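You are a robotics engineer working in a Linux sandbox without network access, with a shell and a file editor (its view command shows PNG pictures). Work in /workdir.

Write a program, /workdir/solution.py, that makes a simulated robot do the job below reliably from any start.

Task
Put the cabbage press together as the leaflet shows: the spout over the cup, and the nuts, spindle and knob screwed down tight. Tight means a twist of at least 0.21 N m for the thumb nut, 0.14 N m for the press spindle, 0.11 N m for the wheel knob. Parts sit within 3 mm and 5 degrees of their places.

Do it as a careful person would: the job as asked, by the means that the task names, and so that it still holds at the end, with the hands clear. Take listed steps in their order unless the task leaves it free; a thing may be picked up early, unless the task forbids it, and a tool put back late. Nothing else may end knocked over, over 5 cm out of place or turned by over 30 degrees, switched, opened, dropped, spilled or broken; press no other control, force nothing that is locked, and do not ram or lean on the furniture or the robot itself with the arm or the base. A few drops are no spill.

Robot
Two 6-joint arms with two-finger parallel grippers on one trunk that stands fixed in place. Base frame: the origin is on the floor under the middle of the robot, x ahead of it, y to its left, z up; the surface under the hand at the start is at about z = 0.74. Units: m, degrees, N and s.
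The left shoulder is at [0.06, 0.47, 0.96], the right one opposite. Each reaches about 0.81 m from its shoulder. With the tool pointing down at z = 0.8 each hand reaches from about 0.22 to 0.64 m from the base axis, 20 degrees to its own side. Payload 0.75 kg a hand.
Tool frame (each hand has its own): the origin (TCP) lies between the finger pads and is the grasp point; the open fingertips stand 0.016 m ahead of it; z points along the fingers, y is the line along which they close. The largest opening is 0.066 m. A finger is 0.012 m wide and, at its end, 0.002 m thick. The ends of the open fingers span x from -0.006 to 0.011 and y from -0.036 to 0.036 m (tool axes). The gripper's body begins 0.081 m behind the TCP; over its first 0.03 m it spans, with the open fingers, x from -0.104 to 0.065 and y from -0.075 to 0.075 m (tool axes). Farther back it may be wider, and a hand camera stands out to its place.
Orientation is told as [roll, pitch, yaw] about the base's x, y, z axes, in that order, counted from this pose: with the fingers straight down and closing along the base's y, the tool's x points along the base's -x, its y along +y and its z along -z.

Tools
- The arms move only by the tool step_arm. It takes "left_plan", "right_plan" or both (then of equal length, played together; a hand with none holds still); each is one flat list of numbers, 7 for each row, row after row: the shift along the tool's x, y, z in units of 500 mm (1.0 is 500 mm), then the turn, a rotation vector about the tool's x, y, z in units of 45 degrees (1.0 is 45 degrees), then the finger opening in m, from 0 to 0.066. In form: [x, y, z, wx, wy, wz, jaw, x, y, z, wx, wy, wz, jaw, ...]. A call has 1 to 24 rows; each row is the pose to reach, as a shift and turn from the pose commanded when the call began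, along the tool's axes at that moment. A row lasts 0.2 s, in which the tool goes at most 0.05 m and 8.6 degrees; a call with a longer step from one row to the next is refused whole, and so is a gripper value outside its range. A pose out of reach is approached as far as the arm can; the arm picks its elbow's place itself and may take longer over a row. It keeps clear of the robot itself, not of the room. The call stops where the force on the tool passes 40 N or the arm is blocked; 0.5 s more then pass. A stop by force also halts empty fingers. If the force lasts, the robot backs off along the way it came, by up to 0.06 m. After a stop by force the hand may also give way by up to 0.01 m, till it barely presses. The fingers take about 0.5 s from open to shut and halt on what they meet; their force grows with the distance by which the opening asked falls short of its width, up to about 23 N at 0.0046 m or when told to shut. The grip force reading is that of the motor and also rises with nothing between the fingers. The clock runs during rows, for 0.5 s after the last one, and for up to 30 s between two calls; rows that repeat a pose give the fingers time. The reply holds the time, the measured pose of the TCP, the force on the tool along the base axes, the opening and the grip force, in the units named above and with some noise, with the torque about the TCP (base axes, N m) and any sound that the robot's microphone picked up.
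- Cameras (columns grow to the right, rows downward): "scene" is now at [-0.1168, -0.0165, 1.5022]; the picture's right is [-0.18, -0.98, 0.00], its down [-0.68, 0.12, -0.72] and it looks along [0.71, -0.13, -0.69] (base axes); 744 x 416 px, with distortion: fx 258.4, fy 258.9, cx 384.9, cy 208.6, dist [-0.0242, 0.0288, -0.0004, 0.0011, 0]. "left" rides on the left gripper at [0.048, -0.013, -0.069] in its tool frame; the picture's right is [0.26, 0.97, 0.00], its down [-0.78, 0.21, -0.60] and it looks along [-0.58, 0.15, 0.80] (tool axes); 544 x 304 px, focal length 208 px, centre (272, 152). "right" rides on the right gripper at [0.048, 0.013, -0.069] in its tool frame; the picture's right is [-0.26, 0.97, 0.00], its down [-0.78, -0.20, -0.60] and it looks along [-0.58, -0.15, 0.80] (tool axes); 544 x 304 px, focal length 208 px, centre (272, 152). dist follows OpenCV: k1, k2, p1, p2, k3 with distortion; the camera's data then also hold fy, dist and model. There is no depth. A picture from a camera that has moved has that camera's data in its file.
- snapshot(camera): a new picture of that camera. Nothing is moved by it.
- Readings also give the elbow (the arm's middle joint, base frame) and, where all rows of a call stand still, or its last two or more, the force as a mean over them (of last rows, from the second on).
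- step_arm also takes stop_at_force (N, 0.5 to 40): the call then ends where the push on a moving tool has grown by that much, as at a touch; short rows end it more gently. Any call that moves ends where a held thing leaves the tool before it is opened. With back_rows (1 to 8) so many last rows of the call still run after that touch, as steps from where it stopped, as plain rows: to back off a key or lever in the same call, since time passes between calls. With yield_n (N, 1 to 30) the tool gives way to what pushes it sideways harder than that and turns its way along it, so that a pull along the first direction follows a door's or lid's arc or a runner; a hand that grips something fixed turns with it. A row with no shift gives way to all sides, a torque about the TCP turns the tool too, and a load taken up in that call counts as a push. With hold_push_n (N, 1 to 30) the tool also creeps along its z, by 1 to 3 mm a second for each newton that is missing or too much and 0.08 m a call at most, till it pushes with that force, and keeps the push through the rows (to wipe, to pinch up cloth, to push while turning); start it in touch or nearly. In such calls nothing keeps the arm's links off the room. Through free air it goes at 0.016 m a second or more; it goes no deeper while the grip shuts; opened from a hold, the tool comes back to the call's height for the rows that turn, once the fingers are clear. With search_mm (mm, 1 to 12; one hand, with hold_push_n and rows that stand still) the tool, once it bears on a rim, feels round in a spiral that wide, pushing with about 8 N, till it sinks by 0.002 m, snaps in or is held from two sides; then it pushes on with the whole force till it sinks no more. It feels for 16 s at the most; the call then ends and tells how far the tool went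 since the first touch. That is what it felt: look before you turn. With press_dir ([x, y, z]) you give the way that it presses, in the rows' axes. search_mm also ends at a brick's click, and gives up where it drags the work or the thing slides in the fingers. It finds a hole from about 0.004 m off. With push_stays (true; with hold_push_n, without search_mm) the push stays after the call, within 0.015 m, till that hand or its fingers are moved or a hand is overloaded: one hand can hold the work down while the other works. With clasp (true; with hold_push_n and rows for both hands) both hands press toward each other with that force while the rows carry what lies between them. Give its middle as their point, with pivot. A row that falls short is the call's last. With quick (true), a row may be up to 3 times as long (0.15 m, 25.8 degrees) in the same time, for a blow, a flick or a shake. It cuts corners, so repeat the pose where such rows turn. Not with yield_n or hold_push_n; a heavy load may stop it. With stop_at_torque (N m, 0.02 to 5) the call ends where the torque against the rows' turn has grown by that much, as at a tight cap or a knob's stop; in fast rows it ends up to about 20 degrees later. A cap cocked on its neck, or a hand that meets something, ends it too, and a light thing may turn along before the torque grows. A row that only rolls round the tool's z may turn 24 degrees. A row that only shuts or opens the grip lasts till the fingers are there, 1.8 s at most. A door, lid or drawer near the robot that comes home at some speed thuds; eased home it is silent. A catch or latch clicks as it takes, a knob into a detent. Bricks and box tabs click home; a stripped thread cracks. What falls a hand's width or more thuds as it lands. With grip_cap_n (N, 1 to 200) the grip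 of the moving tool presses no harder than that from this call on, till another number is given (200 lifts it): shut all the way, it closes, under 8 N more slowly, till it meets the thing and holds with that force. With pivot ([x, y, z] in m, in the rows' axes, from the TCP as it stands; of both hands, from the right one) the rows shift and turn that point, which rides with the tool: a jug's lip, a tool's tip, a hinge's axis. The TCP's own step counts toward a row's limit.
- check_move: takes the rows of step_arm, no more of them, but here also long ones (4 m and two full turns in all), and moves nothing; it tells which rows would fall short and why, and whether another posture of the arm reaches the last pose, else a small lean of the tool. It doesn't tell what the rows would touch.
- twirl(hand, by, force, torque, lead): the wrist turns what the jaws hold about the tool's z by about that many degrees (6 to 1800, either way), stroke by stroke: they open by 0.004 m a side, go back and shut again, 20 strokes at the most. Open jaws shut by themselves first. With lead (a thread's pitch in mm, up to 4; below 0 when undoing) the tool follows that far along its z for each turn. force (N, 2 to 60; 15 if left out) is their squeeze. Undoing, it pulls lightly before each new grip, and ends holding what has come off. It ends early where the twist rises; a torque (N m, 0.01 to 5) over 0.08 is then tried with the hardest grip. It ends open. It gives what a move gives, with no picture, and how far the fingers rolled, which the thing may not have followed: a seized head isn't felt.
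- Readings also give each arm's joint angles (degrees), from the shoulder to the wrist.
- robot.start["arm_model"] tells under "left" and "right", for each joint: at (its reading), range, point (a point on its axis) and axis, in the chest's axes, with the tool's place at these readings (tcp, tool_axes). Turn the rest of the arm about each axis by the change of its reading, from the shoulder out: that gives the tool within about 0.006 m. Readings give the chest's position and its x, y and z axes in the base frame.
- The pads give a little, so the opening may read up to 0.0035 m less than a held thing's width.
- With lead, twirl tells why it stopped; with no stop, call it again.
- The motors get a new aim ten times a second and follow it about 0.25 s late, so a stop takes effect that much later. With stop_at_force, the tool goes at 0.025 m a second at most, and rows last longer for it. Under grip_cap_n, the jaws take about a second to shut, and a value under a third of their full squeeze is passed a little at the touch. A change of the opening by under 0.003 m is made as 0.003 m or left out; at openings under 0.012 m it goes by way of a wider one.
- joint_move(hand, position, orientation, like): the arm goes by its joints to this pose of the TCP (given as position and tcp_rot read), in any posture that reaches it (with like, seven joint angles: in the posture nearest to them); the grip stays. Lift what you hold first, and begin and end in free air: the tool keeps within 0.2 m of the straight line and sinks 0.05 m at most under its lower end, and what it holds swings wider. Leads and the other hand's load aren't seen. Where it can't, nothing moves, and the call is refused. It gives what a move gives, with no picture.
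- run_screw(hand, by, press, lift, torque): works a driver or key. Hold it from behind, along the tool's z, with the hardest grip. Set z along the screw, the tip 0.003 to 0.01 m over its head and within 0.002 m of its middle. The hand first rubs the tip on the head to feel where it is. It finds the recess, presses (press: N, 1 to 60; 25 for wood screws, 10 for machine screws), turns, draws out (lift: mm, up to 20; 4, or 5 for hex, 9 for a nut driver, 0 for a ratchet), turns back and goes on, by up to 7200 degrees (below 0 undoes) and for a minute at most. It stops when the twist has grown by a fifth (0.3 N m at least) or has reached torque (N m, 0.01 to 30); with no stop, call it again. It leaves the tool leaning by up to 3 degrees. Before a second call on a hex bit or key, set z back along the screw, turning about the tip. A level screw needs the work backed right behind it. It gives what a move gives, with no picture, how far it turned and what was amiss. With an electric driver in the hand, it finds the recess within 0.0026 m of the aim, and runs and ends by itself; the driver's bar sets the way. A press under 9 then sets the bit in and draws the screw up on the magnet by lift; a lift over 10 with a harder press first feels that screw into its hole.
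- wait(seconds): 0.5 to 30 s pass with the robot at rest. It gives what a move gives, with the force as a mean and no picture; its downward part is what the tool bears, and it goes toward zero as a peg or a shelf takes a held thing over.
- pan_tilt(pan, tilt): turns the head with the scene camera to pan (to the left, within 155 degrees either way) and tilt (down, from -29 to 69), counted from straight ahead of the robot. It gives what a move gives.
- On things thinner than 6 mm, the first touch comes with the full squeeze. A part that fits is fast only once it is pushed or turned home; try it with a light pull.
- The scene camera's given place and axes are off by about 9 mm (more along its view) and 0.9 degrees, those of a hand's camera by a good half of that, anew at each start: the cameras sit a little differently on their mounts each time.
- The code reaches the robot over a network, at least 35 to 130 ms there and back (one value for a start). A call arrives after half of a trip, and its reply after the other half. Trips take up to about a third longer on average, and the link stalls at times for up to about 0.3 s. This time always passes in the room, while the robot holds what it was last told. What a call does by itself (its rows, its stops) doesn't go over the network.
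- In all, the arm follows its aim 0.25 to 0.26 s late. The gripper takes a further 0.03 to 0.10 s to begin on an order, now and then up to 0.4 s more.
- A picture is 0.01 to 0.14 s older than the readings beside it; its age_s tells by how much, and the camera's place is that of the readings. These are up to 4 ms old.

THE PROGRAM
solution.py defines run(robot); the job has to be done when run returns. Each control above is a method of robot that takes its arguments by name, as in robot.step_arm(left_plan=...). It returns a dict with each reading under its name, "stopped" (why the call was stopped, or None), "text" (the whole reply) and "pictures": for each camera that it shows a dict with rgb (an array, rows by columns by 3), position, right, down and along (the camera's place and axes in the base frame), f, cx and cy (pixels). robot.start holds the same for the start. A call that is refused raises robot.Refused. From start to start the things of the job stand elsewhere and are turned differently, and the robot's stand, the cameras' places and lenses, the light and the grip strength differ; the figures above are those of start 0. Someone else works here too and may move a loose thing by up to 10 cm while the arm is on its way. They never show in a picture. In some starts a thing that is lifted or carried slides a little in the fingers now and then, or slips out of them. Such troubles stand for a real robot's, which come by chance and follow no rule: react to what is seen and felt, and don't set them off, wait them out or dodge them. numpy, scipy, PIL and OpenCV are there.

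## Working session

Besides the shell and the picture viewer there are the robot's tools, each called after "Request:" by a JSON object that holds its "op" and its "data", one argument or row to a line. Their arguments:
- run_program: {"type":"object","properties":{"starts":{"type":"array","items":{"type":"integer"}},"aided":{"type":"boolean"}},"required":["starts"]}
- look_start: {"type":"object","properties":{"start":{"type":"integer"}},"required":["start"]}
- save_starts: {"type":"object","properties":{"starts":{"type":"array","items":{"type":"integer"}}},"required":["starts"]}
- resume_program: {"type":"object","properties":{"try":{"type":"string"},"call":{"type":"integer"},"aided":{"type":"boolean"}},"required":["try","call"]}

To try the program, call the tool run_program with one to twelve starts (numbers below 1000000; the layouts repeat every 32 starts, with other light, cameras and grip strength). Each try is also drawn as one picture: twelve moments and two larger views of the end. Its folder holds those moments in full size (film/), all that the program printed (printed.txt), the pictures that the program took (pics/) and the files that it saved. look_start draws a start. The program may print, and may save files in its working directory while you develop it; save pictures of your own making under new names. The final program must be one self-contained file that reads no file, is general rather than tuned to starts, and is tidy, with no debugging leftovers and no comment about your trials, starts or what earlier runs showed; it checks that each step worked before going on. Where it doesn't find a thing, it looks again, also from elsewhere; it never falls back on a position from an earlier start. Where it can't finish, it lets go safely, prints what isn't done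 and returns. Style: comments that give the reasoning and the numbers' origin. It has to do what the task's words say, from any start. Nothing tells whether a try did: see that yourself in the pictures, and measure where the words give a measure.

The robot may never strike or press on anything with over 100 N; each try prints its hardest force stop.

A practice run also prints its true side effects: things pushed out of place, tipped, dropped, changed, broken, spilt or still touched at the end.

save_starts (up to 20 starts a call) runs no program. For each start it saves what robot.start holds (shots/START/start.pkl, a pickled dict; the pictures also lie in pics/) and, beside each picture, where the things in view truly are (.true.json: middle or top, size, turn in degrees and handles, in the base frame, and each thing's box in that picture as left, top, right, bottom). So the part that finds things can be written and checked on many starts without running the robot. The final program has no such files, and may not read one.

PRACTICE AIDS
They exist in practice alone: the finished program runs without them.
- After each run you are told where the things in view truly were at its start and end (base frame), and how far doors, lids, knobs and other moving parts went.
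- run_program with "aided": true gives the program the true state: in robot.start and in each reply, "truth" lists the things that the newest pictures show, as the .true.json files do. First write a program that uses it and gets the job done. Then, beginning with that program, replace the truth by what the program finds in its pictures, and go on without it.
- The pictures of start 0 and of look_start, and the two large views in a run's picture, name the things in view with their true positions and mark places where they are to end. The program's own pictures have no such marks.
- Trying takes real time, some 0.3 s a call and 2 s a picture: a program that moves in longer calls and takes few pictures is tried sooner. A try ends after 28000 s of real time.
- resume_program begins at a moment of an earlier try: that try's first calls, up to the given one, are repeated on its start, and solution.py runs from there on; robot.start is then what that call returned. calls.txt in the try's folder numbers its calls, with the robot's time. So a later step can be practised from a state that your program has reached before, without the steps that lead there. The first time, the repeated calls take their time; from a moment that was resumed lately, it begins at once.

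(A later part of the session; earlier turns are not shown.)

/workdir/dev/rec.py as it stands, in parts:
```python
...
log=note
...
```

View /workdir/runs/062_start235/film.png

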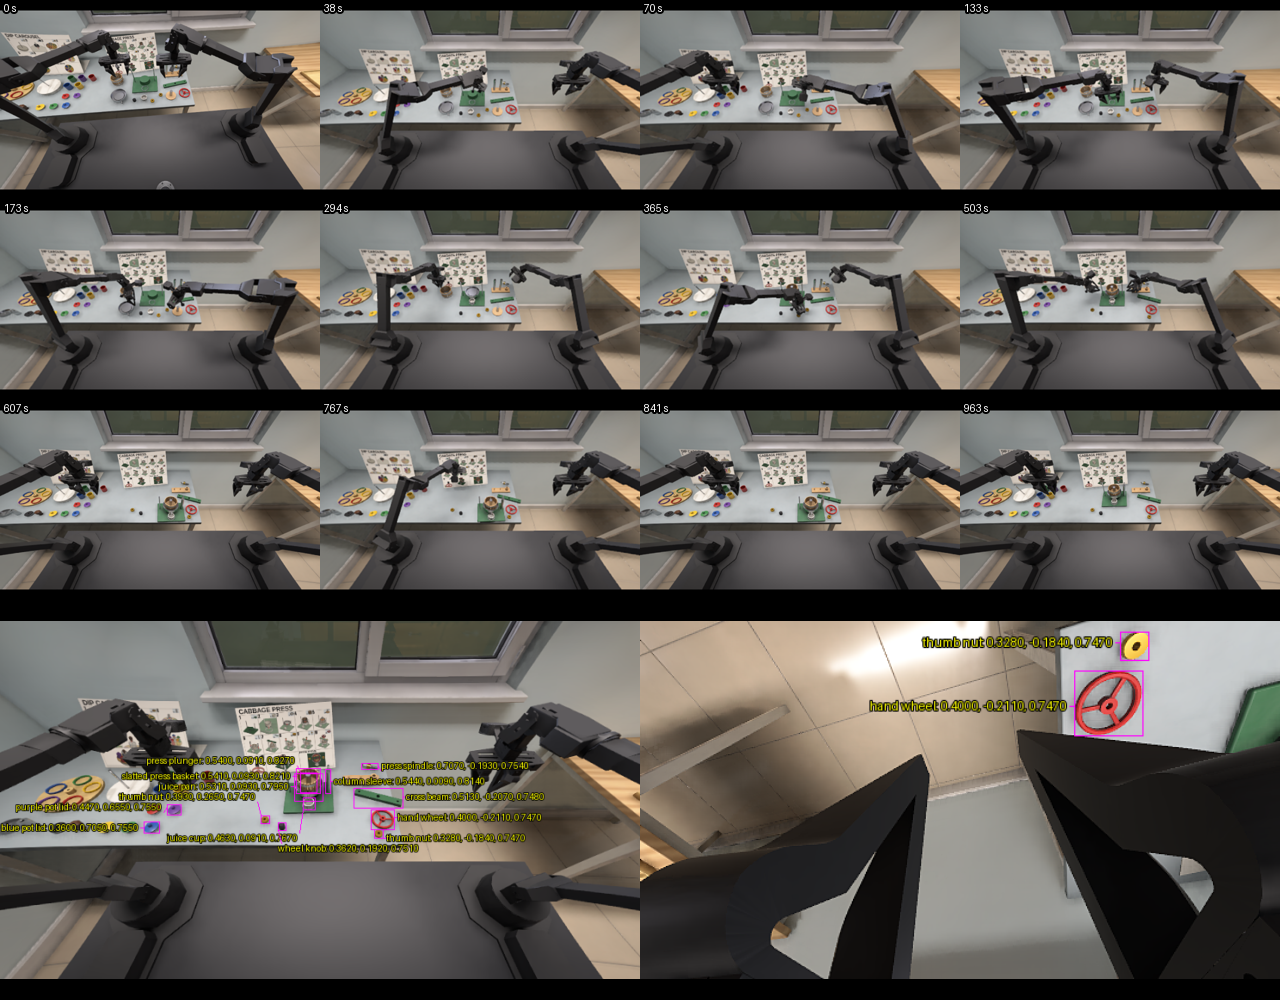

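```bash
cd /workdir; L=runs/062_start235/log.txt; sed -n 856,897p $L | cut -c1-200; cd dev; cat dry2.py; cat why.py | head -30
```

```text
ACTION relay sleeve left ('right', np.float64(4.3), array([0.332, 0.147, 0.74 ]), 'tilt', 40) t 458.1
travel right [ 0.608 -0.082  0.896] spare 2.0 rows 17
      #236 t=473.0  R n=23 p=[608.3 -81.4 894.3] F=[2.9, 1.9, 3.6] w=33.7/0.0   
      #237 picture right
        fit sleeve left: ok  q=1.21 n=76 sur=0 step=[-0.1 -0.1  0.1 -0.  -0.2  0. ]
   settle right [  6.    1.7 -16.8] 0.5 [-0.   0.   0.1  0.3  0. ] [0.9 0.8 0.9 1.2 1.3]
      #238 t=474.1  R n=2 p=[612.7 -79.8 876.2] F=[-12.4, -10.4, 1.3] w=33.7/0.1   
   settle right [1.7 0.1 1.2] 0.3 [-0.1  0.1 -0.1  0.3 -0. ] [1.  0.8 1.  1.2 1.4]
      #239 t=474.9  R n=1 p=[614.2 -79.  877.4] F=[-9.0, -6.3, 0.3] w=33.7/0.0   
   settle right [ 0.2 -0.7  0. ] 0.3 [-0.1  0.1 -0.1  0.3 -0.1] [1.  0.8 1.  1.2 1.5]
      #240 picture right
        fit sleeve left: ok  q=1.23 n=83 sur=1 step=[-0.1 -0.2 -0.2  0.1 -0.1 -0. ]
   settle right [  6.7   1.1 -18.9] 0.3 [-0.1  0.1 -0.1  0.3 -0.1] [1.  0.8 1.  1.2 1.5]
      #241 t=476.0  R n=2 p=[621.6 -78.1 858.3] F=[-13.3, -9.7, 2.4] w=33.7/0.2   
   settle right [-0.6  0.3  0.3] 0.5 [-0.1  0.1 -0.2  0.5  0.1] [1.  0.8 1.1 1.  1.2]
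      #242 picture right
        fit sleeve left: ok  q=1.26 n=89 sur=1 step=[-0.2 -0.  -0.2  0.  -0.1  0. ]
      #243 t=477.1  R n=1 p=[623.4 -78.2 859.2] F=[-8.2, -6.5, 0.6] w=18.2/33.3   
      #244 t=478.7  R n=4 p=[622.8 -77.1 898.6] F=[1.7, 2.0, -6.0] w=18.2/33.0   
      #245 picture right
        fit sleeve left: ok  q=1.10 n=80 sur=1 step=[-0.9 -1.2 -0.1 -0.1  0.9 -0. ]
   in hand [ 3.6  0.7 -2.1 -0.   1.2  0.6]
travel right [0.332 0.147 0.888] spare 6.2 rows 15
      #246 t=482.7  R n=14 p=[331.5 147.2 889.2] F=[-6.8, -16.2, -0.7] w=17.8/33.1   
      #247 picture right
        fit sleeve left: NO  q=0.96 n=77 sur=0 step=[ 0.7  0.1 -0.1  0.  -0.3 -0.2]
        fit sleeve left: ok  q=1.60 n=67 sur=5 step=[-6.9 -8.  -2.5 -6.4  5.7 -0.4]
   AT sleeve left [-7.7 -7.9 38.9] lean [5.9 6.4]
        TRUTH column sleeve [0.332, 0.147, 0.842] yaw -64.0 tilt 1 [0.781, 0.903] 
        TRUTH column sleeve [0.62, -0.139, 0.812] yaw -89.0 tilt 0 [0.752, 0.873] 
   settle right [  7.7   7.9 -30.9] 8.7 [-0.1  0.1 -0.1  0.   0. ] [1.  0.9 1.  0.8 1. ]
      #248 t=484.6  R n=3 p=[328.3 144.1 856.7] F=[4.6, 14.9, -5.2] w=17.8/33.3   
   settle right [ 0.  -1.3  1.8] 0.4 [-0.1 -0.2  0.4 -0.5 -0.2] [1.1 1.  1.2 0.9 1.2]
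      #249 t=485.8  R n=3 p=[328.6 143.9 848.9] F=[1.2, 3.9, 5.1] w=17.8/33.3   
      #250 t=486.6  R n=1 p=[328.7 143.9 848.9] F=[-0.9, -1.7, -0.8] w=17.8/33.2   
      #251 t=487.6  R n=1 p=[329.1 143.6 849.3] F=[-0.7, -1.6, -1.1] w=32.7/0.1   
      #252 t=489.0  R n=4 p=[318.6 130.2 882.8] F=[4.1, 12.2, -5.0] w=32.7/0.0   heard: thud, thud
      #253 picture right
        fit sleeve left: NO  q=0.09 n=68 sur=0 step=[ 0.1 -0.4 -0.1  0.   0.   0. ]
   AT sleeve left [ 1.8  1.6 -0.1] lean [-0. -0.]
        TRUTH column sleeve [0.184, 0.137, 0.055] yaw -45.0 tilt 90 [0.042, 0.068] 
        TRUTH column sleeve [0.62, -0.139, 0.812] yaw -89.0 tilt 0 [0.752, 0.873] 
"""dry2.py [-e] LAYOUTS: planner alone on surveyed layouts (-e: with errors of slides and relays)"""
import sys; sys.path[:0]=['/workdir/dev','/workdir/src']
from rec import *
from g3_bench import *
def setup(s):
    w=World(pickle.load(open(f'/workdir/shots/{s%32}/start.pkl','rb'))); P,front=pickle.load(open(f'/workdir/dev/layouts/{s%32}.pkl','rb'))
    for n,T in P.items(): w.add(n,T,doubt(1,1))
    return w,Bench(w,front),list(SEATS)
def dry(s,err=0,until=None,quiet=False):
    w,B,todo=setup(s); b=B.home[:3,3]; out=f'{s} ({b[0]:.3f},{b[1]:.2f}):'; t0=time.process_time(); rng=np.random.default_rng(s); n_act=0
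    for _ in range(32):
        if not todo and size(w.at('base')[:3,3]-b)<.035 or todo and todo[0]==until: break
        act=B.next_action(todo) if todo else B.way_home(todo)
        if act is None: out+=f' **NONE {todo[:1]}**'; break
        n,m=act.name,act.how; n_act+=1
        if act.what=='slide':
            g=m[0]; out+=f' >>({g[0,3]:.2f},{g[1,3]:.2f})'; w.poses['base']=nudged(g,err*rng.normal(size=6)*[.003,.003,0,0,0,2.5*DEG])
        elif act.what=='relay': w.poses[n]=nudged(m.goal,err*rng.normal(size=6)*[.002,.002,0,0,0,2*DEG]); B.relays[n]+=1; out+=f' ~{n[:2]}{n[-1]}:{m.hand[0]}{m.cost:.1f}'
        else:
            if m.cost>2.5 or n=='spindle': out+=f' {n[:2]}{n[-1]}:{m.hand[0]}{m.cost:.1f}'
            else: out+='.'
            todo.remove(n); w.poses[n]=shifted(m.goal,-EZ*dict(nut=.007,spindle=.03,knob=.0075).get(kind_of(n),0)); w.attach(n,'base')
    if not quiet: print(out,f'[{n_act} acts {time.process_time()-t0:.0f}s]',flush=True)
    return w,B,todo
if __name__=='__main__':
    for s in sys.argv[1:]:
        if s[0]!='-': dry(int(s),'-e' in sys.argv)
from dry2 import *
def why(w,name,top=5):
    G=GRIPS[kind_of(name)]; st=Stop(w,name,w.at(name)); T0=w.at(name); R=[]
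    print(name,'at',T0[:3,3].round(3),'axis',T0[:3,2].round(2),'base',w.at('base')[:2,3].round(3))
    for h in HANDS:
        c=st.strains(h,G.poses)[0]
        for j in np.flatnonzero(np.isfinite(c)):
            T=T0@G.poses[j]; way=np.array([T,backed_off(T,.3*BACK_OFF),backed_off(T)]); wd=G.widths[j]+AIR
            g={n:Room(w,h,{n:U},floor=False).around(way,wd) for n,U in {**st.others,name:T0}.items() if size((U-T0)[:2,3])<.3}
            g['floor']=Room(w,h,{}).around(way,wd); n=min(g,key=g.get)
            R.append((round(g[n]*1e3,1),n,h,round(c[j],1),'w',round(G.widths[j]*1e3),'tilt',round(np.degrees(np.arccos(-T[2,2]))),'second',sorted((round(v*1e3,1),k) for k,v in g.items())[1]))
    print(len(R),'reachable')
    for r in sorted(R,reverse=True)[:top]: print('  ',*r)
if __name__=='__main__':
    for s in sys.argv[1:]:
        w,B,todo=setup(int(s)); why(w,'spindle',4); print('covers',B.covers('spindle'))
        w.poses['base']=shifted(w.at('base'),[-.13,0.03,0]); why(w,'spindle',4)
```

```bash
cd /workdir; L=runs/062_start237/log.txt; n=$(grep -n "ACTION put knob" $L | head -1 | cut -d: -f1); sed -n "$n,4000p" $L | grep -n "ACTION\|TROUBLE\|DOWN\| AT \|TRUTH wheel knob\|SEATED\|in hand\|fit knob" | cut -c1-150 | head -130
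```

```text
1:ACTION put knob ('left', np.float64(-0.0), array([0.354, 0.073, 0.939]), 'tilt', 0) t 1112.7
5:        fit knob: ok  q=0.80 n=69 sur=3 step=[-0.8  0.3  0.6 -0.   0.1 -0. ]
12:        fit knob: ok  q=0.67 n=79 sur=3 step=[-0.6 -0.1  0.6 -0.  -0.  -0. ]
17:        fit knob: ok  q=0.63 n=95 sur=0 step=[-0.1  0.2 -0.1  0.  -0.  -0. ]
21:        fit knob: ok  q=0.74 n=84 sur=6 step=[-0.2  0.2  2.  -0.1  0.1  0. ]
22:   in hand [ 0.3 -0.3 -2.3  0.1 -0.2  0. ]
40:        fit knob: ok  q=0.72 n=86 sur=0 step=[-0.1  0.   0.3 -0.   0.   0. ]
41:   AT knob [-2.7  0.6 30. ] lean [ 0.  -0.1]
42:        TRUTH wheel knob [0.355, 0.075, 0.978] yaw 27.0 tilt 0 [0.967, 0.99] 
59:        fit knob: ok  q=0.73 n=85 sur=0 step=[-0.   0.   0.1  0.   0.  -0. ]
60:   AT knob [ 0.2  1.1 16.3] lean [ 0.3 -0. ]
61:        TRUTH wheel knob [0.358, 0.075, 0.964] yaw 26.0 tilt 0 [0.953, 0.976] 
68:   DOWN knob [-2.2  0.3  1.8] wanted 0.0
82:        fit knob: ok  q=0.71 n=84 sur=1 step=[-0.1  0.1  0.3 -0.6 -0.6 -0.1]
83:   AT knob [-2.1  0.5  2.2] lean [ 0.4 -0.6]
84:        TRUTH wheel knob [0.356, 0.075, 0.95] yaw 27.0 tilt 0 [0.938, 0.961] 
101:        fit knob: ok  q=0.75 n=85 sur=0 step=[ 0.1 -0.1 -0.1 -0.3 -0.2 -0. ]
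115:        fit knob: ok  q=0.62 n=23 sur=0 step=[-0.   0.  -0.1 -0.  -0.1  0. ]
116:   AT knob [-2.1 -0.  13. ] lean [-0.5  0.8]
117:        TRUTH wheel knob [0.355, 0.074, 0.961] yaw 27.0 tilt 1 [0.949, 0.973] 
134:        fit knob: ok  q=0.76 n=85 sur=0 step=[ 0.  -0.  -0.  -0.1 -0.  -0. ]
148:        fit knob: ok  q=0.54 n=20 sur=0 step=[ 0.  -0.  -0.1  0.  -0.   0. ]
149:   AT knob [-1.   0.5 16.7] lean [-0.9  1.2]
150:        TRUTH wheel knob [0.357, 0.074, 0.965] yaw 27.0 tilt 2 [0.953, 0.977] 
155:   DOWN knob [-0.2 -0.5  5.4] wanted 0.0
157:   DOWN knob [-2.   0.3  2.1] wanted 0.0
159:   DOWN knob [-2.   0.3  2. ] wanted 0.0
174:        fit knob: ok  q=0.72 n=84 sur=3 step=[-0.1  0.1  0.1 -1.  -1.5 -0.1]
188:        fit knob: ok  q=0.53 n=25 sur=0 step=[-0.   0.  -0.1 -0.  -0.1 -0. ]
189:   AT knob [-2.   0.5  2.1] lean [ 0.9 -0.5]
190:        TRUTH wheel knob [0.356, 0.075, 0.95] yaw 28.0 tilt 0 [0.938, 0.961] 
205:        fit knob: ok  q=0.73 n=83 sur=0 step=[ 0.   0.   0.1 -0.1 -0.3 -0. ]
219:        fit knob: ok  q=0.63 n=23 sur=0 step=[-0.1  0.  -0.1 -0.  -0.1  0. ]
220:   AT knob [-1.8  0.6  9.5] lean [-0.   0.3]
221:        TRUTH wheel knob [0.356, 0.075, 0.957] yaw 28.0 tilt 1 [0.946, 0.969] 
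235:        fit knob: ok  q=0.73 n=83 sur=0 step=[ 0.  -0.   0.  -0.1 -0.1  0. ]
249:        fit knob: ok  q=0.72 n=23 sur=0 step=[-0.1  0.  -0.1 -0.  -0.1  0. ]
250:   AT knob [-1.9  0.6  9.6] lean [-0.2  0.4]
251:        TRUTH wheel knob [0.356, 0.075, 0.958] yaw 28.0 tilt 1 [0.946, 0.969] 
256:   DOWN knob [ 1.1 -0.1  6.2] wanted 0.0
258:   DOWN knob [ 1.2 -0.4  6.2] wanted 0.0
260:   DOWN knob [ 1.5 -0.6  5.9] wanted 0.0
275:        fit knob: ok  q=0.71 n=84 sur=1 step=[-0.1  0.   0.2  0.4  0.8  0. ]
289:        fit knob: ok  q=0.63 n=23 sur=0 step=[-0.   0.  -0.1  0.  -0.1 -0. ]
290:   AT knob [ 1.4 -0.9  6. ] lean [ 1.6 -0.5]
291:        TRUTH wheel knob [0.359, 0.073, 0.954] yaw 29.0 tilt 2 [0.942, 0.966] 
306:        fit knob: ok  q=0.74 n=84 sur=0 step=[-0.  -0.   0.1  0.1  0.2 -0. ]
320:        fit knob: ok  q=0.56 n=23 sur=0 step=[ 0.  -0.   0.1  0.   0.1 -0. ]
321:   AT knob [ 0.1 -0.6 11.1] lean [ 1.8 -0.2]
322:        TRUTH wheel knob [0.359, 0.073, 0.963] yaw 29.0 tilt 1 [0.951, 0.974] 
343:        fit knob: ok  q=0.74 n=84 sur=0 step=[-0.  -0.  -0.   0.   0.1 -0. ]
359:        fit knob: ok  q=0.45 n=23 sur=0 step=[ 0. -0.  0.  0.  0. -0.]
360:   AT knob [ 5.6 -0.5 11.3] lean [ 1.9 -0.2]
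361:        TRUTH wheel knob [0.359, 0.073, 0.963] yaw 29.0 tilt 1 [0.951, 0.975] 
366:   DOWN knob [-0.9  0.6  6.6] wanted 0.0
368:   DOWN knob [ 0.1 -1.1  6.3] wanted 0.0
370:   DOWN knob [ 0.3 -1.5  6.3] wanted 0.0
386:        fit knob: ok  q=0.69 n=85 sur=0 step=[ 0.   0.   0.2 -0.1 -0.2 -0. ]
400:        fit knob: ok  q=0.63 n=23 sur=0 step=[-0.   0.  -0.1 -0.  -0.1 -0. ]
401:   AT knob [-5.2 -1.   6.5] lean [ 1.  -1.4]
402:        TRUTH wheel knob [0.353, 0.073, 0.954] yaw 26.0 tilt 2 [0.942, 0.966] 
404:TROUBLE the knob does not go in
416:        TRUTH wheel knob [0.353, 0.073, 0.954] yaw 26.0 tilt 2 [0.942, 0.966] 
424:        fit knob: ok  q=0.73 n=84 sur=0 step=[ 0.  -0.  -0.1  0.1  0.  -0. ]
428:        fit knob: ok  q=0.78 n=84 sur=0 step=[ 0.   0.  -0.1  0.1 -0.1 -0. ]
429:   AT knob [ 1.3 -0.2 39.8] lean [ 0.3 -0.1]
430:        TRUTH wheel knob [0.521, 0.276, 0.789] yaw -4.0 tilt 0 [0.777, 0.8] 
439:        fit knob: ok  q=0.92 n=68 sur=3 step=[ 0.1 -0.5  1.1  0.   0.  -0. ]
440:   AT knob [ 3.3 -2.6  0.3] lean [ 0. -0.]
441:        TRUTH wheel knob [0.523, 0.274, 0.751] yaw -4.0 tilt 0 [0.74, 0.763] 
451:        fit knob: out of sight
452:   SEATED? knob [ 164.7  201.6 -198.3] 0.0 0.0
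454:ACTION put knob ('left', np.float64(-0.1), array([0.354, 0.073, 0.938]), 'tilt', 0) t 1219.3
458:        fit knob: ok  q=0.86 n=68 sur=3 step=[-0.4 -0.5  1.2 -0.   0.1 -0. ]
465:        fit knob: ok  q=0.87 n=78 sur=2 step=[-0.2 -0.2  0.8 -0.  -0.   0. ]
476:        fit knob: ok  q=0.75 n=95 sur=1 step=[-0.2  0.1  0.3 -0.1 -0.1  0. ]
480:        fit knob: ok  q=0.80 n=81 sur=0 step=[-0.1 -0.6  0.5 -0.   0.   0. ]
481:   in hand [ 1.  -0.4 -0.3  0.2  0.2 -0.3]
499:        fit knob: ok  q=0.73 n=81 sur=0 step=[ 0.  -0.   0.  -0.1 -0.1 -0. ]
513:        fit knob: ok  q=0.50 n=18 sur=0 step=[ 0.  -0.1 -0.1  0.  -0.   0. ]
514:   AT knob [-1.9 -3.7 32.3] lean [-0.6  0.5]
515:        TRUTH wheel knob [0.355, 0.07, 0.981] yaw -77.0 tilt 1 [0.969, 0.992] 
532:        fit knob: ok  q=0.73 n=82 sur=0 step=[-0.   0.1  0.1  0.   0.   0. ]
546:        fit knob: ok  q=0.46 n=16 sur=0 step=[ 0.  -0.1 -0.   0.  -0.   0. ]
547:   AT knob [-0.1  0.1 17. ] lean [-0.1  0.3]
548:        TRUTH wheel knob [0.357, 0.074, 0.964] yaw -77.0 tilt 0 [0.953, 0.976] 
553:   DOWN knob [1.1 0.4 5.8] wanted 0.0
555:   DOWN knob [ 1.3 -0.   6. ] wanted 0.0
557:   DOWN knob [ 1.8 -0.3  5.8] wanted 0.0
572:        fit knob: ok  q=0.69 n=79 sur=2 step=[ 0.  -0.1  0.1 -1.5 -0.3  0.2]
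586:        fit knob: out of sight
587:   AT knob [-1.2  1.5  2. ] lean [ 0.6 -0.5]
588:        TRUTH wheel knob [0.356, 0.075, 0.95] yaw -77.0 tilt 0 [0.938, 0.961] 
603:        fit knob: ok  q=0.70 n=81 sur=1 step=[ 0.  -0.   0.  -0.4 -0.   0.1]
617:        fit knob: out of sight
618:   AT knob [-1.2  1.8  9.2] lean [0.1 0.3]
619:        TRUTH wheel knob [0.356, 0.075, 0.957] yaw -77.0 tilt 1 [0.946, 0.969] 
633:        fit knob: ok  q=0.69 n=79 sur=0 step=[ 0.  -0.  -0.1 -0.2 -0.1  0. ]
647:        fit knob: out of sight
648:   AT knob [-1.2  1.9  9.2] lean [0.  0.4]
649:        TRUTH wheel knob [0.356, 0.075, 0.958] yaw -77.0 tilt 1 [0.946, 0.969] 
654:   DOWN knob [-0.5  0.9  4.9] wanted 0.0
656:   DOWN knob [-1.1  1.3  1.9] wanted 0.0
670:        fit knob: ok  q=0.71 n=78 sur=1 step=[-0.  -0.1  0.1 -0.6 -0.2  0.3]
684:        fit knob: out of sight
685:   AT knob [-1.2  1.4  2. ] lean [ 0.5 -0.1]
686:        TRUTH wheel knob [0.356, 0.075, 0.95] yaw -77.0 tilt 0 [0.938, 0.961] 
701:        fit knob: ok  q=0.73 n=78 sur=0 step=[-0.  -0.  -0.1 -0.2  0.  -0. ]
715:        fit knob: out of sight
716:        fit knob: ok  q=0.38 n=32 sur=2 step=[-0.  -1.8 -4.7  3.9 -0.1 -0.1]
717:   AT knob [-1.3 -0.7 -7. ] lean [-0.2 -3.1]
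718:        TRUTH wheel knob [0.356, 0.074, 0.958] yaw -77.0 tilt 1 [0.946, 0.97] 
732:        fit knob: NO  q=0.17 n=63 sur=0 step=[ 0.1  0.1 -0.   0.2 -0.  -0. ]
733:        fit knob: ok  q=0.72 n=76 sur=17 step=[ 0.1  1.6 16.6 -4.  -0.1 -0.2]
747:        fit knob: out of sight
748:        fit knob: ok  q=0.37 n=35 sur=6 step=[-0.  -7.  -2.7 -0.6 -0.1  0.1]
749:   AT knob [-1.2 -6.1 -5.2] lean [-0.4  1.5]
750:        TRUTH wheel knob [0.356, 0.074, 0.958] yaw -77.0 tilt 1 [0.946, 0.97] 
755:   DOWN knob [-0.5  1.3 -4.1] wanted 0.0
769:        fit knob: NO  q=0.33 n=64 sur=7 step=[ 1.3  2.9 -0.2  5.3 -0.7  0.6]
783:        fit knob: NO  q=0.32 n=33 sur=0 step=[-0.   0.1 -0.5 -0.1 -0.  -0.1]
784:   AT knob [-0.4  1.3 -4.3] lean [ 0.6 -1.4]
785:        TRUTH wheel knob [0.357, 0.081, 0.959] yaw -78.0 tilt 2 [0.947, 0.971] 
802:        fit knob: NO  q=0.20 n=58 sur=4 step=[ 1.7  1.1 -0.8 -1.6  0.6  0.1]
803:        fit knob: ok  q=0.36 n=58 sur=21 step=[11.7 21.2  0.1  1.4  0.1  0.2]
817:        fit knob: NO  q=0.19 n=41 sur=0 step=[-0.   0.   0.1  0.1  0.1  0. ]
818:   SEATED? knob [10.8 23.  -3.7] 3.0 0.0
834:        fit knob: NO  q=0.25 n=48 sur=0 step=[ 0.1 -0.  -0.2 -0.1  0.1 -0. ]
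835:        fit knob: ok  q=0.49 n=48 sur=8 step=[ 10.6 -10.    0.2  -0.   -0.4  -0.1]
836:   SEATED? knob [21.4 13.1 -3.5] 2.9 0.0
```

```bash
cd /workdir/dev; export OMP_NUM_THREADS=1 OPENBLAS_NUM_THREADS=1; python3 show.py 062_start235 245 247; cat > wide.py <<'EOF'
import re,glob,sys
for d in sorted(glob.glob('/workdir/runs/05[89]_*')+glob.glob('/workdir/runs/06[2-9]_*')):
    L=open(d+'/log.txt').read().split('\n'); pic=''; act=''
    for k,l in enumerate(L[:-1]):
        if 'picture' in l: pic=l.strip()
        if l.startswith('ACTION'): act=l.split('(')[0][7:]
        m=re.match(r'\s+fit ([a-z ]+): (NO  q=(\S+) n=(\d+)|out of)',l); n=re.match(r'\s+fit ([a-z ]+): ok  q=(\S+) n=(\d+) sur=(\d+) step=(.*)',L[k+1])
        if m and n and m.group(1)==n.group(1) and 'scene' not in pic:
            print(d[-12:],pic,'|',act,'|',m.group(1),m.group(3),m.group(4),'->',n.group(2),n.group(3),'sur',n.group(4),re.sub(' +',' ',n.group(5)))
EOF
python3 wide.py > /tmp/wide.txt; wc -l /tmp/wide.txt; awk -F'|' '{split($3,a," "); print a[1]}' /tmp/wide.txt | sort | uniq -c; grep "| sleeve" /tmp/wide.txt | head -60
```

```text
234 /tmp/wide.txt
     25 base
      7 basket
     26 beam
      1 board
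      3 cup
     20 knob
      3 nut
     10 pan
      7 plunger
     74 sleeve
     52 spindle
      6 wheel
059_start216 #89 picture left |  | sleeve left 0.45 30 -> 0.90 31 sur 1 [ 3.8 1. 0. -0. 0. 0. ]
059_start217 #237 picture left | put sleeve right  | sleeve right 0.89 46 -> 1.36 47 sur 3 [-1.3 -2. 7.2 -1.2 0.9 -0. ]
059_start217 #271 picture left | put sleeve left  | sleeve left 1.10 68 -> 1.60 56 sur 3 [ 0.3 3.7 2. 4.6 -0.9 -0.5]
059_start217 #274 picture right | put sleeve left  | sleeve left 1.27 87 -> 1.61 84 sur 3 [-0.6 -3.7 -1.7 -5. 1. -0.3]
059_start219 #270 picture left | put sleeve left  | sleeve left 0.93 48 -> 1.43 50 sur 4 [ 3.1 1.1 8.7 1.1 -2.2 -0. ]
059_start219 #275 picture left | put sleeve left  | sleeve left 1.07 57 -> 1.27 59 sur 0 [-1.2 -0.2 2.6 0. 0.3 0.1]
059_start220 #54 picture right |  | sleeve left 0.12 39 -> 1.40 40 sur 3 [-1.5 8.8 -0. 0.1 0. 0.1]
059_start220 #56 picture right |  | sleeve left 0.36 74 -> 0.99 73 sur 1 [ 1.6 -5. 0. -0.1 -0. 0. ]
059_start220 #255 picture right | put sleeve right  | sleeve right 0.73 100 -> 1.22 84 sur 13 [ -0.4 1. -15.2 0.6 -0.5 -0.1]
059_start220 #293 picture right | put sleeve left  | sleeve left 1.13 89 -> 1.39 87 sur 9 [ 0.5 0.7 11.7 -1.6 0.4 -0.3]
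059_start220 #294 picture left | put sleeve left  | sleeve left 0.89 91 -> 1.26 89 sur 12 [-0.7 1.3 13.1 3. -0.8 -0.5]
059_start220 #308 picture right | put sleeve left  | sleeve left 1.36 56 -> 1.78 57 sur 0 [-1.5 -5.7 -0.6 -3.3 0.9 -0.2]
059_start221 #358 picture right | put sleeve right  | sleeve right 1.06 79 -> 1.38 77 sur 1 [ 1.9 -4.3 0.2 -3.6 -1.5 0.8]
059_start221 #361 picture right | put sleeve right  | sleeve right 1.22 80 -> 1.44 80 sur 0 [ 0.3 -1.8 0.2 -0.4 0. -0. ]
059_start221 #417 picture left | put sleeve left  | sleeve left 1.30 82 -> 1.54 83 sur 1 [ 0.2 -1. 3.2 -0.2 -0. -0.2]
059_start222 #379 picture right | put sleeve left  | sleeve left 1.37 86 -> 1.62 88 sur 4 [ 1.7 2.6 7.8 1.8 -1.7 -0.3]
059_start222 #381 picture left | put sleeve left  | sleeve left 1.19 52 -> 1.60 56 sur 1 [-1.9 -2.7 2.3 -2.1 1.8 -0.1]
059_start223 #339 picture right | put sleeve left  | sleeve left 1.27 89 -> 1.52 88 sur 2 [ 0.6 -6.4 -0.5 -4.3 0.9 -1.7]
059_start223 #345 picture left | put sleeve left  | sleeve left 0.84 89 -> 1.76 88 sur 2 [ 1.3 5.9 3.8 4.1 -1.2 -0.4]
059_start223 #347 picture right | put sleeve left  | sleeve left 1.02 92 -> 1.30 86 sur 3 [-0.6 -3.6 -3.5 -4. 1. -0.3]
059_start223 #348 picture left | put sleeve left  | sleeve left 0.85 88 -> 1.73 85 sur 2 [ 1.2 3.2 2.8 3.8 -1.2 -0.3]
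059_start223 #355 picture right | put sleeve left  | sleeve left 1.21 90 -> 1.58 86 sur 2 [-1.6 -6.7 -2. -5.2 1.3 -0.2]
059_start223 #356 picture left | put sleeve left  | sleeve left 1.03 98 -> 1.67 84 sur 1 [ 0.4 3.6 2.1 3.3 -0.8 0.1]
059_start225 #228 picture right | put sleeve right  | sleeve right 0.56 95 -> 0.72 86 sur 3 [ 5.6 2.2 -0.4 1. -2.6 0.1]
059_start225 #248 picture right | put sleeve left  | sleeve left 1.07 83 -> 1.40 74 sur 9 [ -7.4 -11.3 10.6 -7.8 5.1 -0.6]
059_start225 #249 picture left | put sleeve left  | sleeve left 0.48 92 -> 1.55 91 sur 3 [ 8.3 13.5 1.6 7.4 -4.8 -0.3]
059_start225 #253 picture right | put sleeve left  | sleeve left 1.10 83 -> 1.32 71 sur 3 [ -7. -11. -1.9 -7.2 4.7 -0.5]
059_start225 #254 picture left | put sleeve left  | sleeve left 0.39 88 -> 1.61 90 sur 5 [ 7.3 11.5 3.4 7.6 -4.9 -0.3]
059_start227 #298 picture right | put sleeve left  | sleeve left 1.14 83 -> 1.63 82 sur 10 [-9. -2.3 11.2 -3.3 6.6 1. ]
059_start227 #304 picture left | put sleeve left  | sleeve left 0.29 50 -> 1.55 51 sur 2 [ 9.3 2.7 0.7 1.8 -6.8 -0.1]
059_start227 #306 picture right | put sleeve left  | sleeve left 1.15 86 -> 1.56 78 sur 10 [-8.1 -1.9 12.3 -1.3 6.3 -0.1]
059_start227 #307 picture left | put sleeve left  | sleeve left 1.09 55 -> 1.64 56 sur 2 [ 8.1 2.2 0.5 1.4 -6. -0.2]
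059_start227 #310 picture right | put sleeve left  | sleeve left 1.13 82 -> 1.51 77 sur 10 [-8.4 -2.8 11.6 -2.1 6.9 -0.4]
059_start227 #311 picture left | put sleeve left  | sleeve left 0.44 67 -> 1.29 70 sur 3 [ 9.3 2.4 -2.8 1.8 -7.4 -0.1]
059_start227 #316 picture right | put sleeve left  | sleeve left 1.13 81 -> 1.64 77 sur 3 [-10.1 -1.1 3.4 -0.8 6.6 0.5]
059_start227 #317 picture left | put sleeve left  | sleeve left 0.53 84 -> 1.15 77 sur 1 [ 7.6 1.8 -0.6 1.2 -5.3 -0.3]
059_start227 #322 picture right | put sleeve left  | sleeve left 1.04 74 -> 1.45 67 sur 1 [-9. -1.4 0.7 -0.8 5.5 -0.2]
059_start227 #323 picture left | put sleeve left  | sleeve left 0.53 49 -> 0.92 50 sur 1 [ 8.2 2.1 -1.2 1.3 -5.1 0.1]
062_start229 #250 picture right | put sleeve right  | sleeve right 1.13 56 -> 1.37 70 sur 4 [-16.4 -6.3 -0.8 -3.8 10. -1.5]
062_start229 #254 picture left | put sleeve right  | sleeve right 0.39 78 -> 1.65 73 sur 6 [ 14.4 -0.4 4.9 0. -10.3 0.3]
062_start229 #257 picture right | put sleeve right  | sleeve right 0.91 82 -> 1.26 74 sur 4 [-18.2 -0.5 -1.6 -0.4 10.7 0.2]
062_start229 #258 picture left | put sleeve right  | sleeve right 0.50 79 -> 1.49 69 sur 6 [ 18.7 0.1 2.5 0.2 -11.1 0.5]
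062_start229 #264 picture right | put sleeve right  | sleeve right 0.79 81 -> 1.19 72 sur 7 [-14.8 0.4 9. 0. 10.2 -0.2]
062_start229 #265 picture left | put sleeve right  | sleeve right 0.25 81 -> 1.29 71 sur 7 [ 16.3 -0.4 2.9 0. -10.8 0.7]
062_start230 #213 picture right | put sleeve right  | sleeve right 0.60 93 -> 1.19 78 sur 14 [ 1.3 0.5 -16.4 0.5 -1.1 0. ]
062_start230 #281 picture left | put sleeve left  | sleeve left 0.47 90 -> 1.39 90 sur 1 [ 2.2 5. 2. 2.4 -0.9 0. ]
062_start230 #283 picture right | put sleeve left  | sleeve left 1.04 80 -> 1.46 79 sur 1 [-1.7 -5.1 -1.9 -3.2 1.1 -0.1]
062_start230 #284 picture left | put sleeve left  | sleeve left 0.79 87 -> 1.41 88 sur 1 [ 2.3 4.9 2.1 3.3 -1.4 -0.3]
062_start230 #288 picture right | put sleeve left  | sleeve left 1.01 79 -> 1.44 78 sur 6 [-2.5 -4.9 10. -3.1 1.4 0.2]
062_start230 #289 picture left | put sleeve left  | sleeve left 0.83 103 -> 1.52 85 sur 1 [ 2.4 5.6 1.2 4.2 -1.6 -0.1]
062_start230 #296 picture right | put sleeve left  | sleeve left 1.23 57 -> 1.61 50 sur 1 [-3.3 -8.1 -0.7 -4.8 1.8 -0. ]
062_start232 #275 picture right | put sleeve right  | sleeve right 1.01 99 -> 1.26 96 sur 5 [-0. -1.1 9.9 -0.4 0.1 0.1]
062_start232 #324 picture right | put sleeve left  | sleeve left 1.45 58 -> 1.76 61 sur 1 [-1.7 -2.1 1.5 0.2 0.1 0.1]
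062_start234 #313 picture right | put sleeve left  | sleeve left 1.30 82 -> 1.69 83 sur 9 [-4.3 3.7 11.3 3.1 3.1 -1.1]
062_start234 #320 picture left | put sleeve left  | sleeve left 0.71 59 -> 1.44 61 sur 2 [ 3.9 8.3 -0.1 5.8 -3.3 -0.5]
062_start234 #322 picture right | put sleeve left  | sleeve left 1.10 83 -> 1.53 79 sur 2 [-3.9 -7.8 1.3 -5.6 3.2 -0.4]
062_start234 #323 picture left | put sleeve left  | sleeve left 0.63 64 -> 1.48 58 sur 3 [ 4.3 5.6 1.4 4.9 -3.1 0.1]
062_start234 #326 picture right | put sleeve left  | sleeve left 1.22 83 -> 1.53 78 sur 2 [-3.8 -5.6 -1.5 -4.6 2.9 0.1]
062_start234 #327 picture left | put sleeve left  | sleeve left 0.71 86 -> 1.61 88 sur 2 [ 4.5 5.5 0.1 3.2 -2.3 -0.6]
062_start234 #334 picture right | put sleeve left  | sleeve left 1.34 74 -> 1.62 74 sur 2 [-4.9 -6. 0.1 -2.9 2. -0. ]
```

View /workdir/v/a.png

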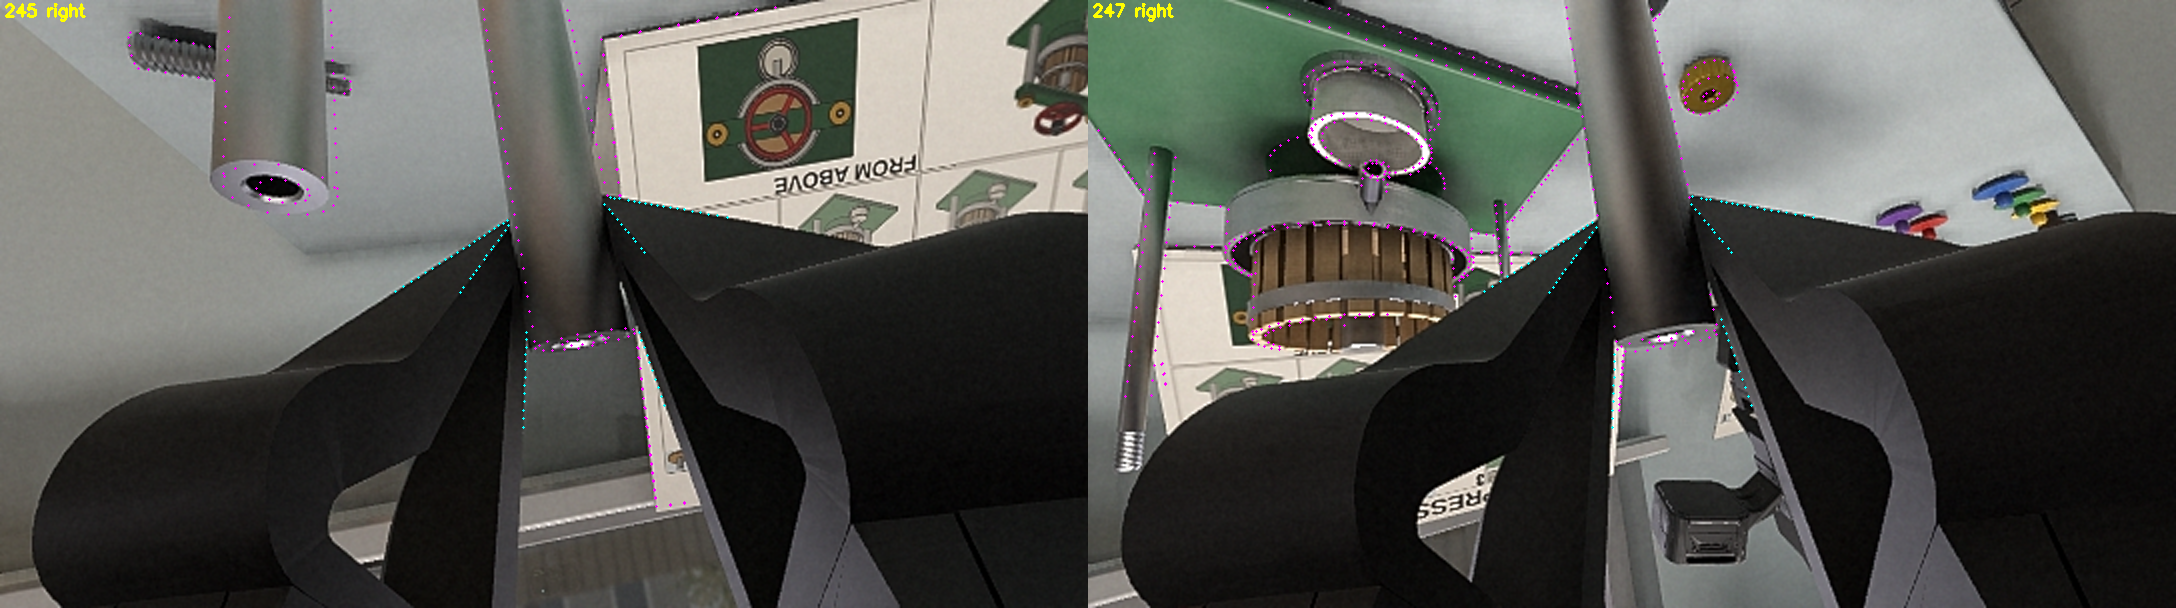

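```bash
cd /workdir; grep -v "| sleeve" /tmp/wide.txt | awk '{for(i=1;i<=NF;i++) if($i=="->" && $(i+1)<0.56) print}' | grep -v "|  |" | cut -c1-150; echo; L=runs/062_start238/log.txt; n=$(grep -n "ACTION put spindle" $L | head -1 | cut -d: -f1); sed -n "$n,3610p" $L | grep "ACTION\|TROUBLE\|DOWN\| AT \|TRUTH press spindle\|SEATED\|in hand\|fit spindle\|picture\|heard" | cut -c1-150 | head -90
```

```text
059_start216 #127 picture left | put pan  | pan 0.30 167 -> 0.40 158 sur 1 [-4.3 -2.3 0.2 0.1 -0. 1.1]
059_start216 #133 picture left | put pan  | base 0.23 48 -> 0.54 62 sur 1 [ 3.3 3. -0.1 0. -0.1 -0.1]
059_start218 #558 picture left | put spindle  | spindle 0.37 99 -> 0.51 100 sur 15 [-0.5 -5.2 0.7 4.5 -3.4 -0.5]
059_start218 #562 picture left | put spindle  | spindle 0.41 86 -> 0.54 78 sur 3 [ 3.6 -3.9 0.4 -5.7 -2.4 -1.4]
059_start218 #564 picture right | put spindle  | spindle 0.13 84 -> 0.40 73 sur 11 [ 4.5 -13.3 -2.2 6.9 2.1 1.3]
059_start218 #581 picture left | put spindle  | spindle 0.37 149 -> 0.53 155 sur 14 [-5.3 10.6 -4.1 17.8 3.8 5.1]
059_start224 #655 picture right | relay spindle  | spindle 0.35 158 -> 0.44 168 sur 5 [-1.4 -0.9 -4.4 -0.4 3.3 4. ]
059_start226 #93 picture left | put pan  | pan 0.32 175 -> 0.51 167 sur 2 [-3.9 1.8 -0.3 -0.2 -0.3 -0.6]
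059_start226 #308 picture right | put beam  | beam 0.40 87 -> 0.51 83 sur 1 [-0. -3. 0.5 -0.3 0. 0. ]
059_start226 #313 picture right | put beam  | beam 0.36 94 -> 0.54 93 sur 1 [-0.5 -1.7 -0.9 0.8 0.1 -0.4]
062_start237 #751 picture right | put knob  | knob None None -> 0.38 32 sur 2 [-0. -1.8 -4.7 3.9 -0.1 -0.1]
062_start237 #753 picture right | put knob  | knob None None -> 0.37 35 sur 6 [-0. -7. -2.7 -0.6 -0.1 0.1]
062_start237 #761 picture left | put knob  | knob 0.20 58 -> 0.36 58 sur 21 [11.7 21.2 0.1 1.4 0.1 0.2]
062_start237 #764 picture left | put knob  | knob 0.25 48 -> 0.49 48 sur 8 [ 10.6 -10. 0.2 -0. -0.4 -0.1]
062_start237 #767 picture right | put knob  | knob 0.25 49 -> 0.50 46 sur 33 [-28.5 1.4 -0.2 -0.1 -0.4 -0.4]
062_start237 #776 picture left | put knob  | knob 0.20 66 -> 0.48 63 sur 9 [ 7.2 12.2 -1.3 -0.2 -0.9 -1.1]
062_start237 #779 picture left | put knob  | knob 0.28 78 -> 0.47 76 sur 1 [ 1.2 1.6 -0.5 -0.1 -0.5 -0.7]
062_start237 #784 picture left | put knob  | knob 0.25 69 -> 0.39 76 sur 5 [-2.1 3.9 2.3 -6.6 -1.4 -0.7]
062_start237 #788 picture right | put knob  | knob 0.30 44 -> 0.50 40 sur 4 [ 3.2 0.5 0.4 -1.3 6. -0.9]
062_start237 #790 picture left | put knob  | knob 0.33 38 -> 0.44 56 sur 9 [-1.7 -1.3 10.8 1.8 -5.4 1.1]
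062_start237 #791 picture right | put knob  | knob 0.38 48 -> 0.54 50 sur 1 [-0.6 -0. -4.2 0.5 -0.9 0.8]
062_start238 #808 picture left | put spindle  | spindle 0.18 76 -> 0.44 78 sur 8 [-2.4 13. -0.3 -1.6 -0.6 -0.6]
062_start238 #991 picture right | put spindle  | base None None -> 0.46 58 sur 1 [-3.6 -0.7 -0. -0. 0. 3.2]
062_start238 #999 picture right | put spindle  | base 0.38 17 -> 0.51 39 sur 10 [ -4.9 -0.9 -0.1 0.1 -0.1 -12.1]
062_start238 #1001 picture left | put spindle  | base 0.08 31 -> 0.47 43 sur 5 [-2.4 -0.5 -0. -0.2 0. 8.6]
062_start238 #1018 picture right | put spindle  | base 0.33 17 -> 0.49 39 sur 10 [ -4.8 -12.5 -0.1 0.1 -0.1 -5.9]
062_start238 #1110 picture left | put spindle  | spindle 0.37 98 -> 0.51 98 sur 2 [ 2.7 -2.1 -0.7 -4.1 -2.4 0.2]
062_start238 #1120 picture left | put spindle  | spindle 0.25 127 -> 0.40 135 sur 13 [-1.1 1.6 12.6 4.1 6. -2. ]
062_start238 #1125 picture left | put spindle  | spindle 0.34 148 -> 0.49 136 sur 8 [ -0.2 0.7 -10.8 1.7 0.6 2.2]
062_start238 #1190 picture left | put spindle  | spindle 0.33 90 -> 0.52 86 sur 5 [-5.7 1.5 -4.1 -1.1 2.8 1. ]
062_start238 #1194 picture left | put spindle  | spindle 0.38 116 -> 0.51 106 sur 6 [ 1.5 -0.7 -4.7 1.6 3.5 0.5]
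062_start238 #1201 picture right | put spindle  | spindle 0.23 43 -> 0.52 33 sur 5 [ 8.9 -2.4 3. -3.1 -11.6 -4.8]
062_start238 #1205 picture right | put spindle  | spindle 0.27 45 -> 0.42 43 sur 2 [ 8.1 -1.5 0.9 -1.6 -8.9 -0.3]

ACTION put spindle ('right', np.float64(3.1), array([0.403, 0.041, 0.891]), 'tilt', 70) t 1814.6
      #779 picture right
        fit spindle: ok  q=0.78 n=134 sur=3 step=[-1.1 -0.6  0.3  0.1  0.1  0.1]
      #782 picture right
        fit spindle: ok  q=0.74 n=164 sur=3 step=[-0.6 -0.3  0.1  0.1 -0.2 -0.1]
      #785 picture right
        fit spindle: ok  q=0.72 n=197 sur=1 step=[-0.3  0.   0.2 -0.   0.1 -0. ]
      #788 picture right
        fit spindle: ok  q=0.87 n=178 sur=4 step=[ 0.5 -1.3 -2.3 -1.6  0.2 -0.2]
   in hand [-1.2 -0.4  0.9 -0.2 -1.8 -0.2]
      #792 picture right
        fit spindle: ok  q=0.90 n=182 sur=1 step=[ 0.1 -0.  -0.1  0.4  0.4 -0. ]
      #793 picture left
        fit spindle: NO  q=0.33 n=26 sur=0 step=[-0.2  0.1 -0.   0.   0.   0. ]
   AT spindle [ 1.8 -3.9 21.7] lean [ 0.9 -0.4]
        TRUTH press spindle [0.399, 0.04, 0.952] yaw 158.0 tilt 1 [0.911, 0.993] 
      #795 picture right
        fit spindle: ok  q=0.90 n=182 sur=1 step=[-0.  -0.2 -0.  -0.   0.1 -0.2]
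      #796 picture left
        fit spindle: NO  q=0.24 n=34 sur=0 step=[-0.  0. -0.  0.  0.  0.]
        fit spindle: ok  q=1.17 n=31 sur=2 step=[-3.3 -0.  -0.8 -0.  -0.7  0. ]
   AT spindle [-2.7  0.5  9.5] lean [-0.4 -0.1]
        TRUTH press spindle [0.397, 0.045, 0.941] yaw 159.0 tilt 0 [0.9, 0.982] 
   DOWN spindle [ 0.6 -0.2 -1.6] wanted 0.0
      #799 picture right
        fit spindle: ok  q=0.83 n=176 sur=4 step=[ 0.4 -0.1 -0.3 -0.3  1.4  0.8]
      #800 picture left
        fit spindle: ok  q=0.89 n=29 sur=0 step=[-0.2  0.  -0.1 -0.  -0.2 -0.2]
   AT spindle [ 0.7 -0.2 -2. ] lean [0.8 0.7]
        TRUTH press spindle [0.401, 0.044, 0.93] yaw 159.0 tilt 0 [0.889, 0.971] 
      #804 picture right
        fit spindle: NO  q=0.16 n=116 sur=1 step=[-0.   1.  -0.4 -0.9 -0.4 -0.1]
      #805 picture left
        fit spindle: NO  q=0.14 n=66 sur=3 step=[ 0.9  0.7 -0.5 -1.4  1.3 -0.2]
      #808 picture left
        fit spindle: NO  q=0.18 n=76 sur=1 step=[-0.1  0.4 -0.4 -1.  -0.3  0.1]
        fit spindle: ok  q=0.44 n=78 sur=8 step=[-2.4 13.  -0.3 -1.6 -0.6 -0.6]
   SEATED? spindle [-1.7 12.4 -2.7] 2.3 0.0
      #810 picture right
        fit spindle: NO  q=0.02 n=78 sur=0 step=[ 0.1  0.   0.1 -0.1 -0.1  0.1]
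        TRUTH press spindle [0.401, 0.043, 0.901] yaw 159.0 tilt 0 [0.86, 0.942] 
   SEATED? spindle [-1.7 12.4 -2.7] 2.3 0.0
TROUBLE the spindle does not sit right
```

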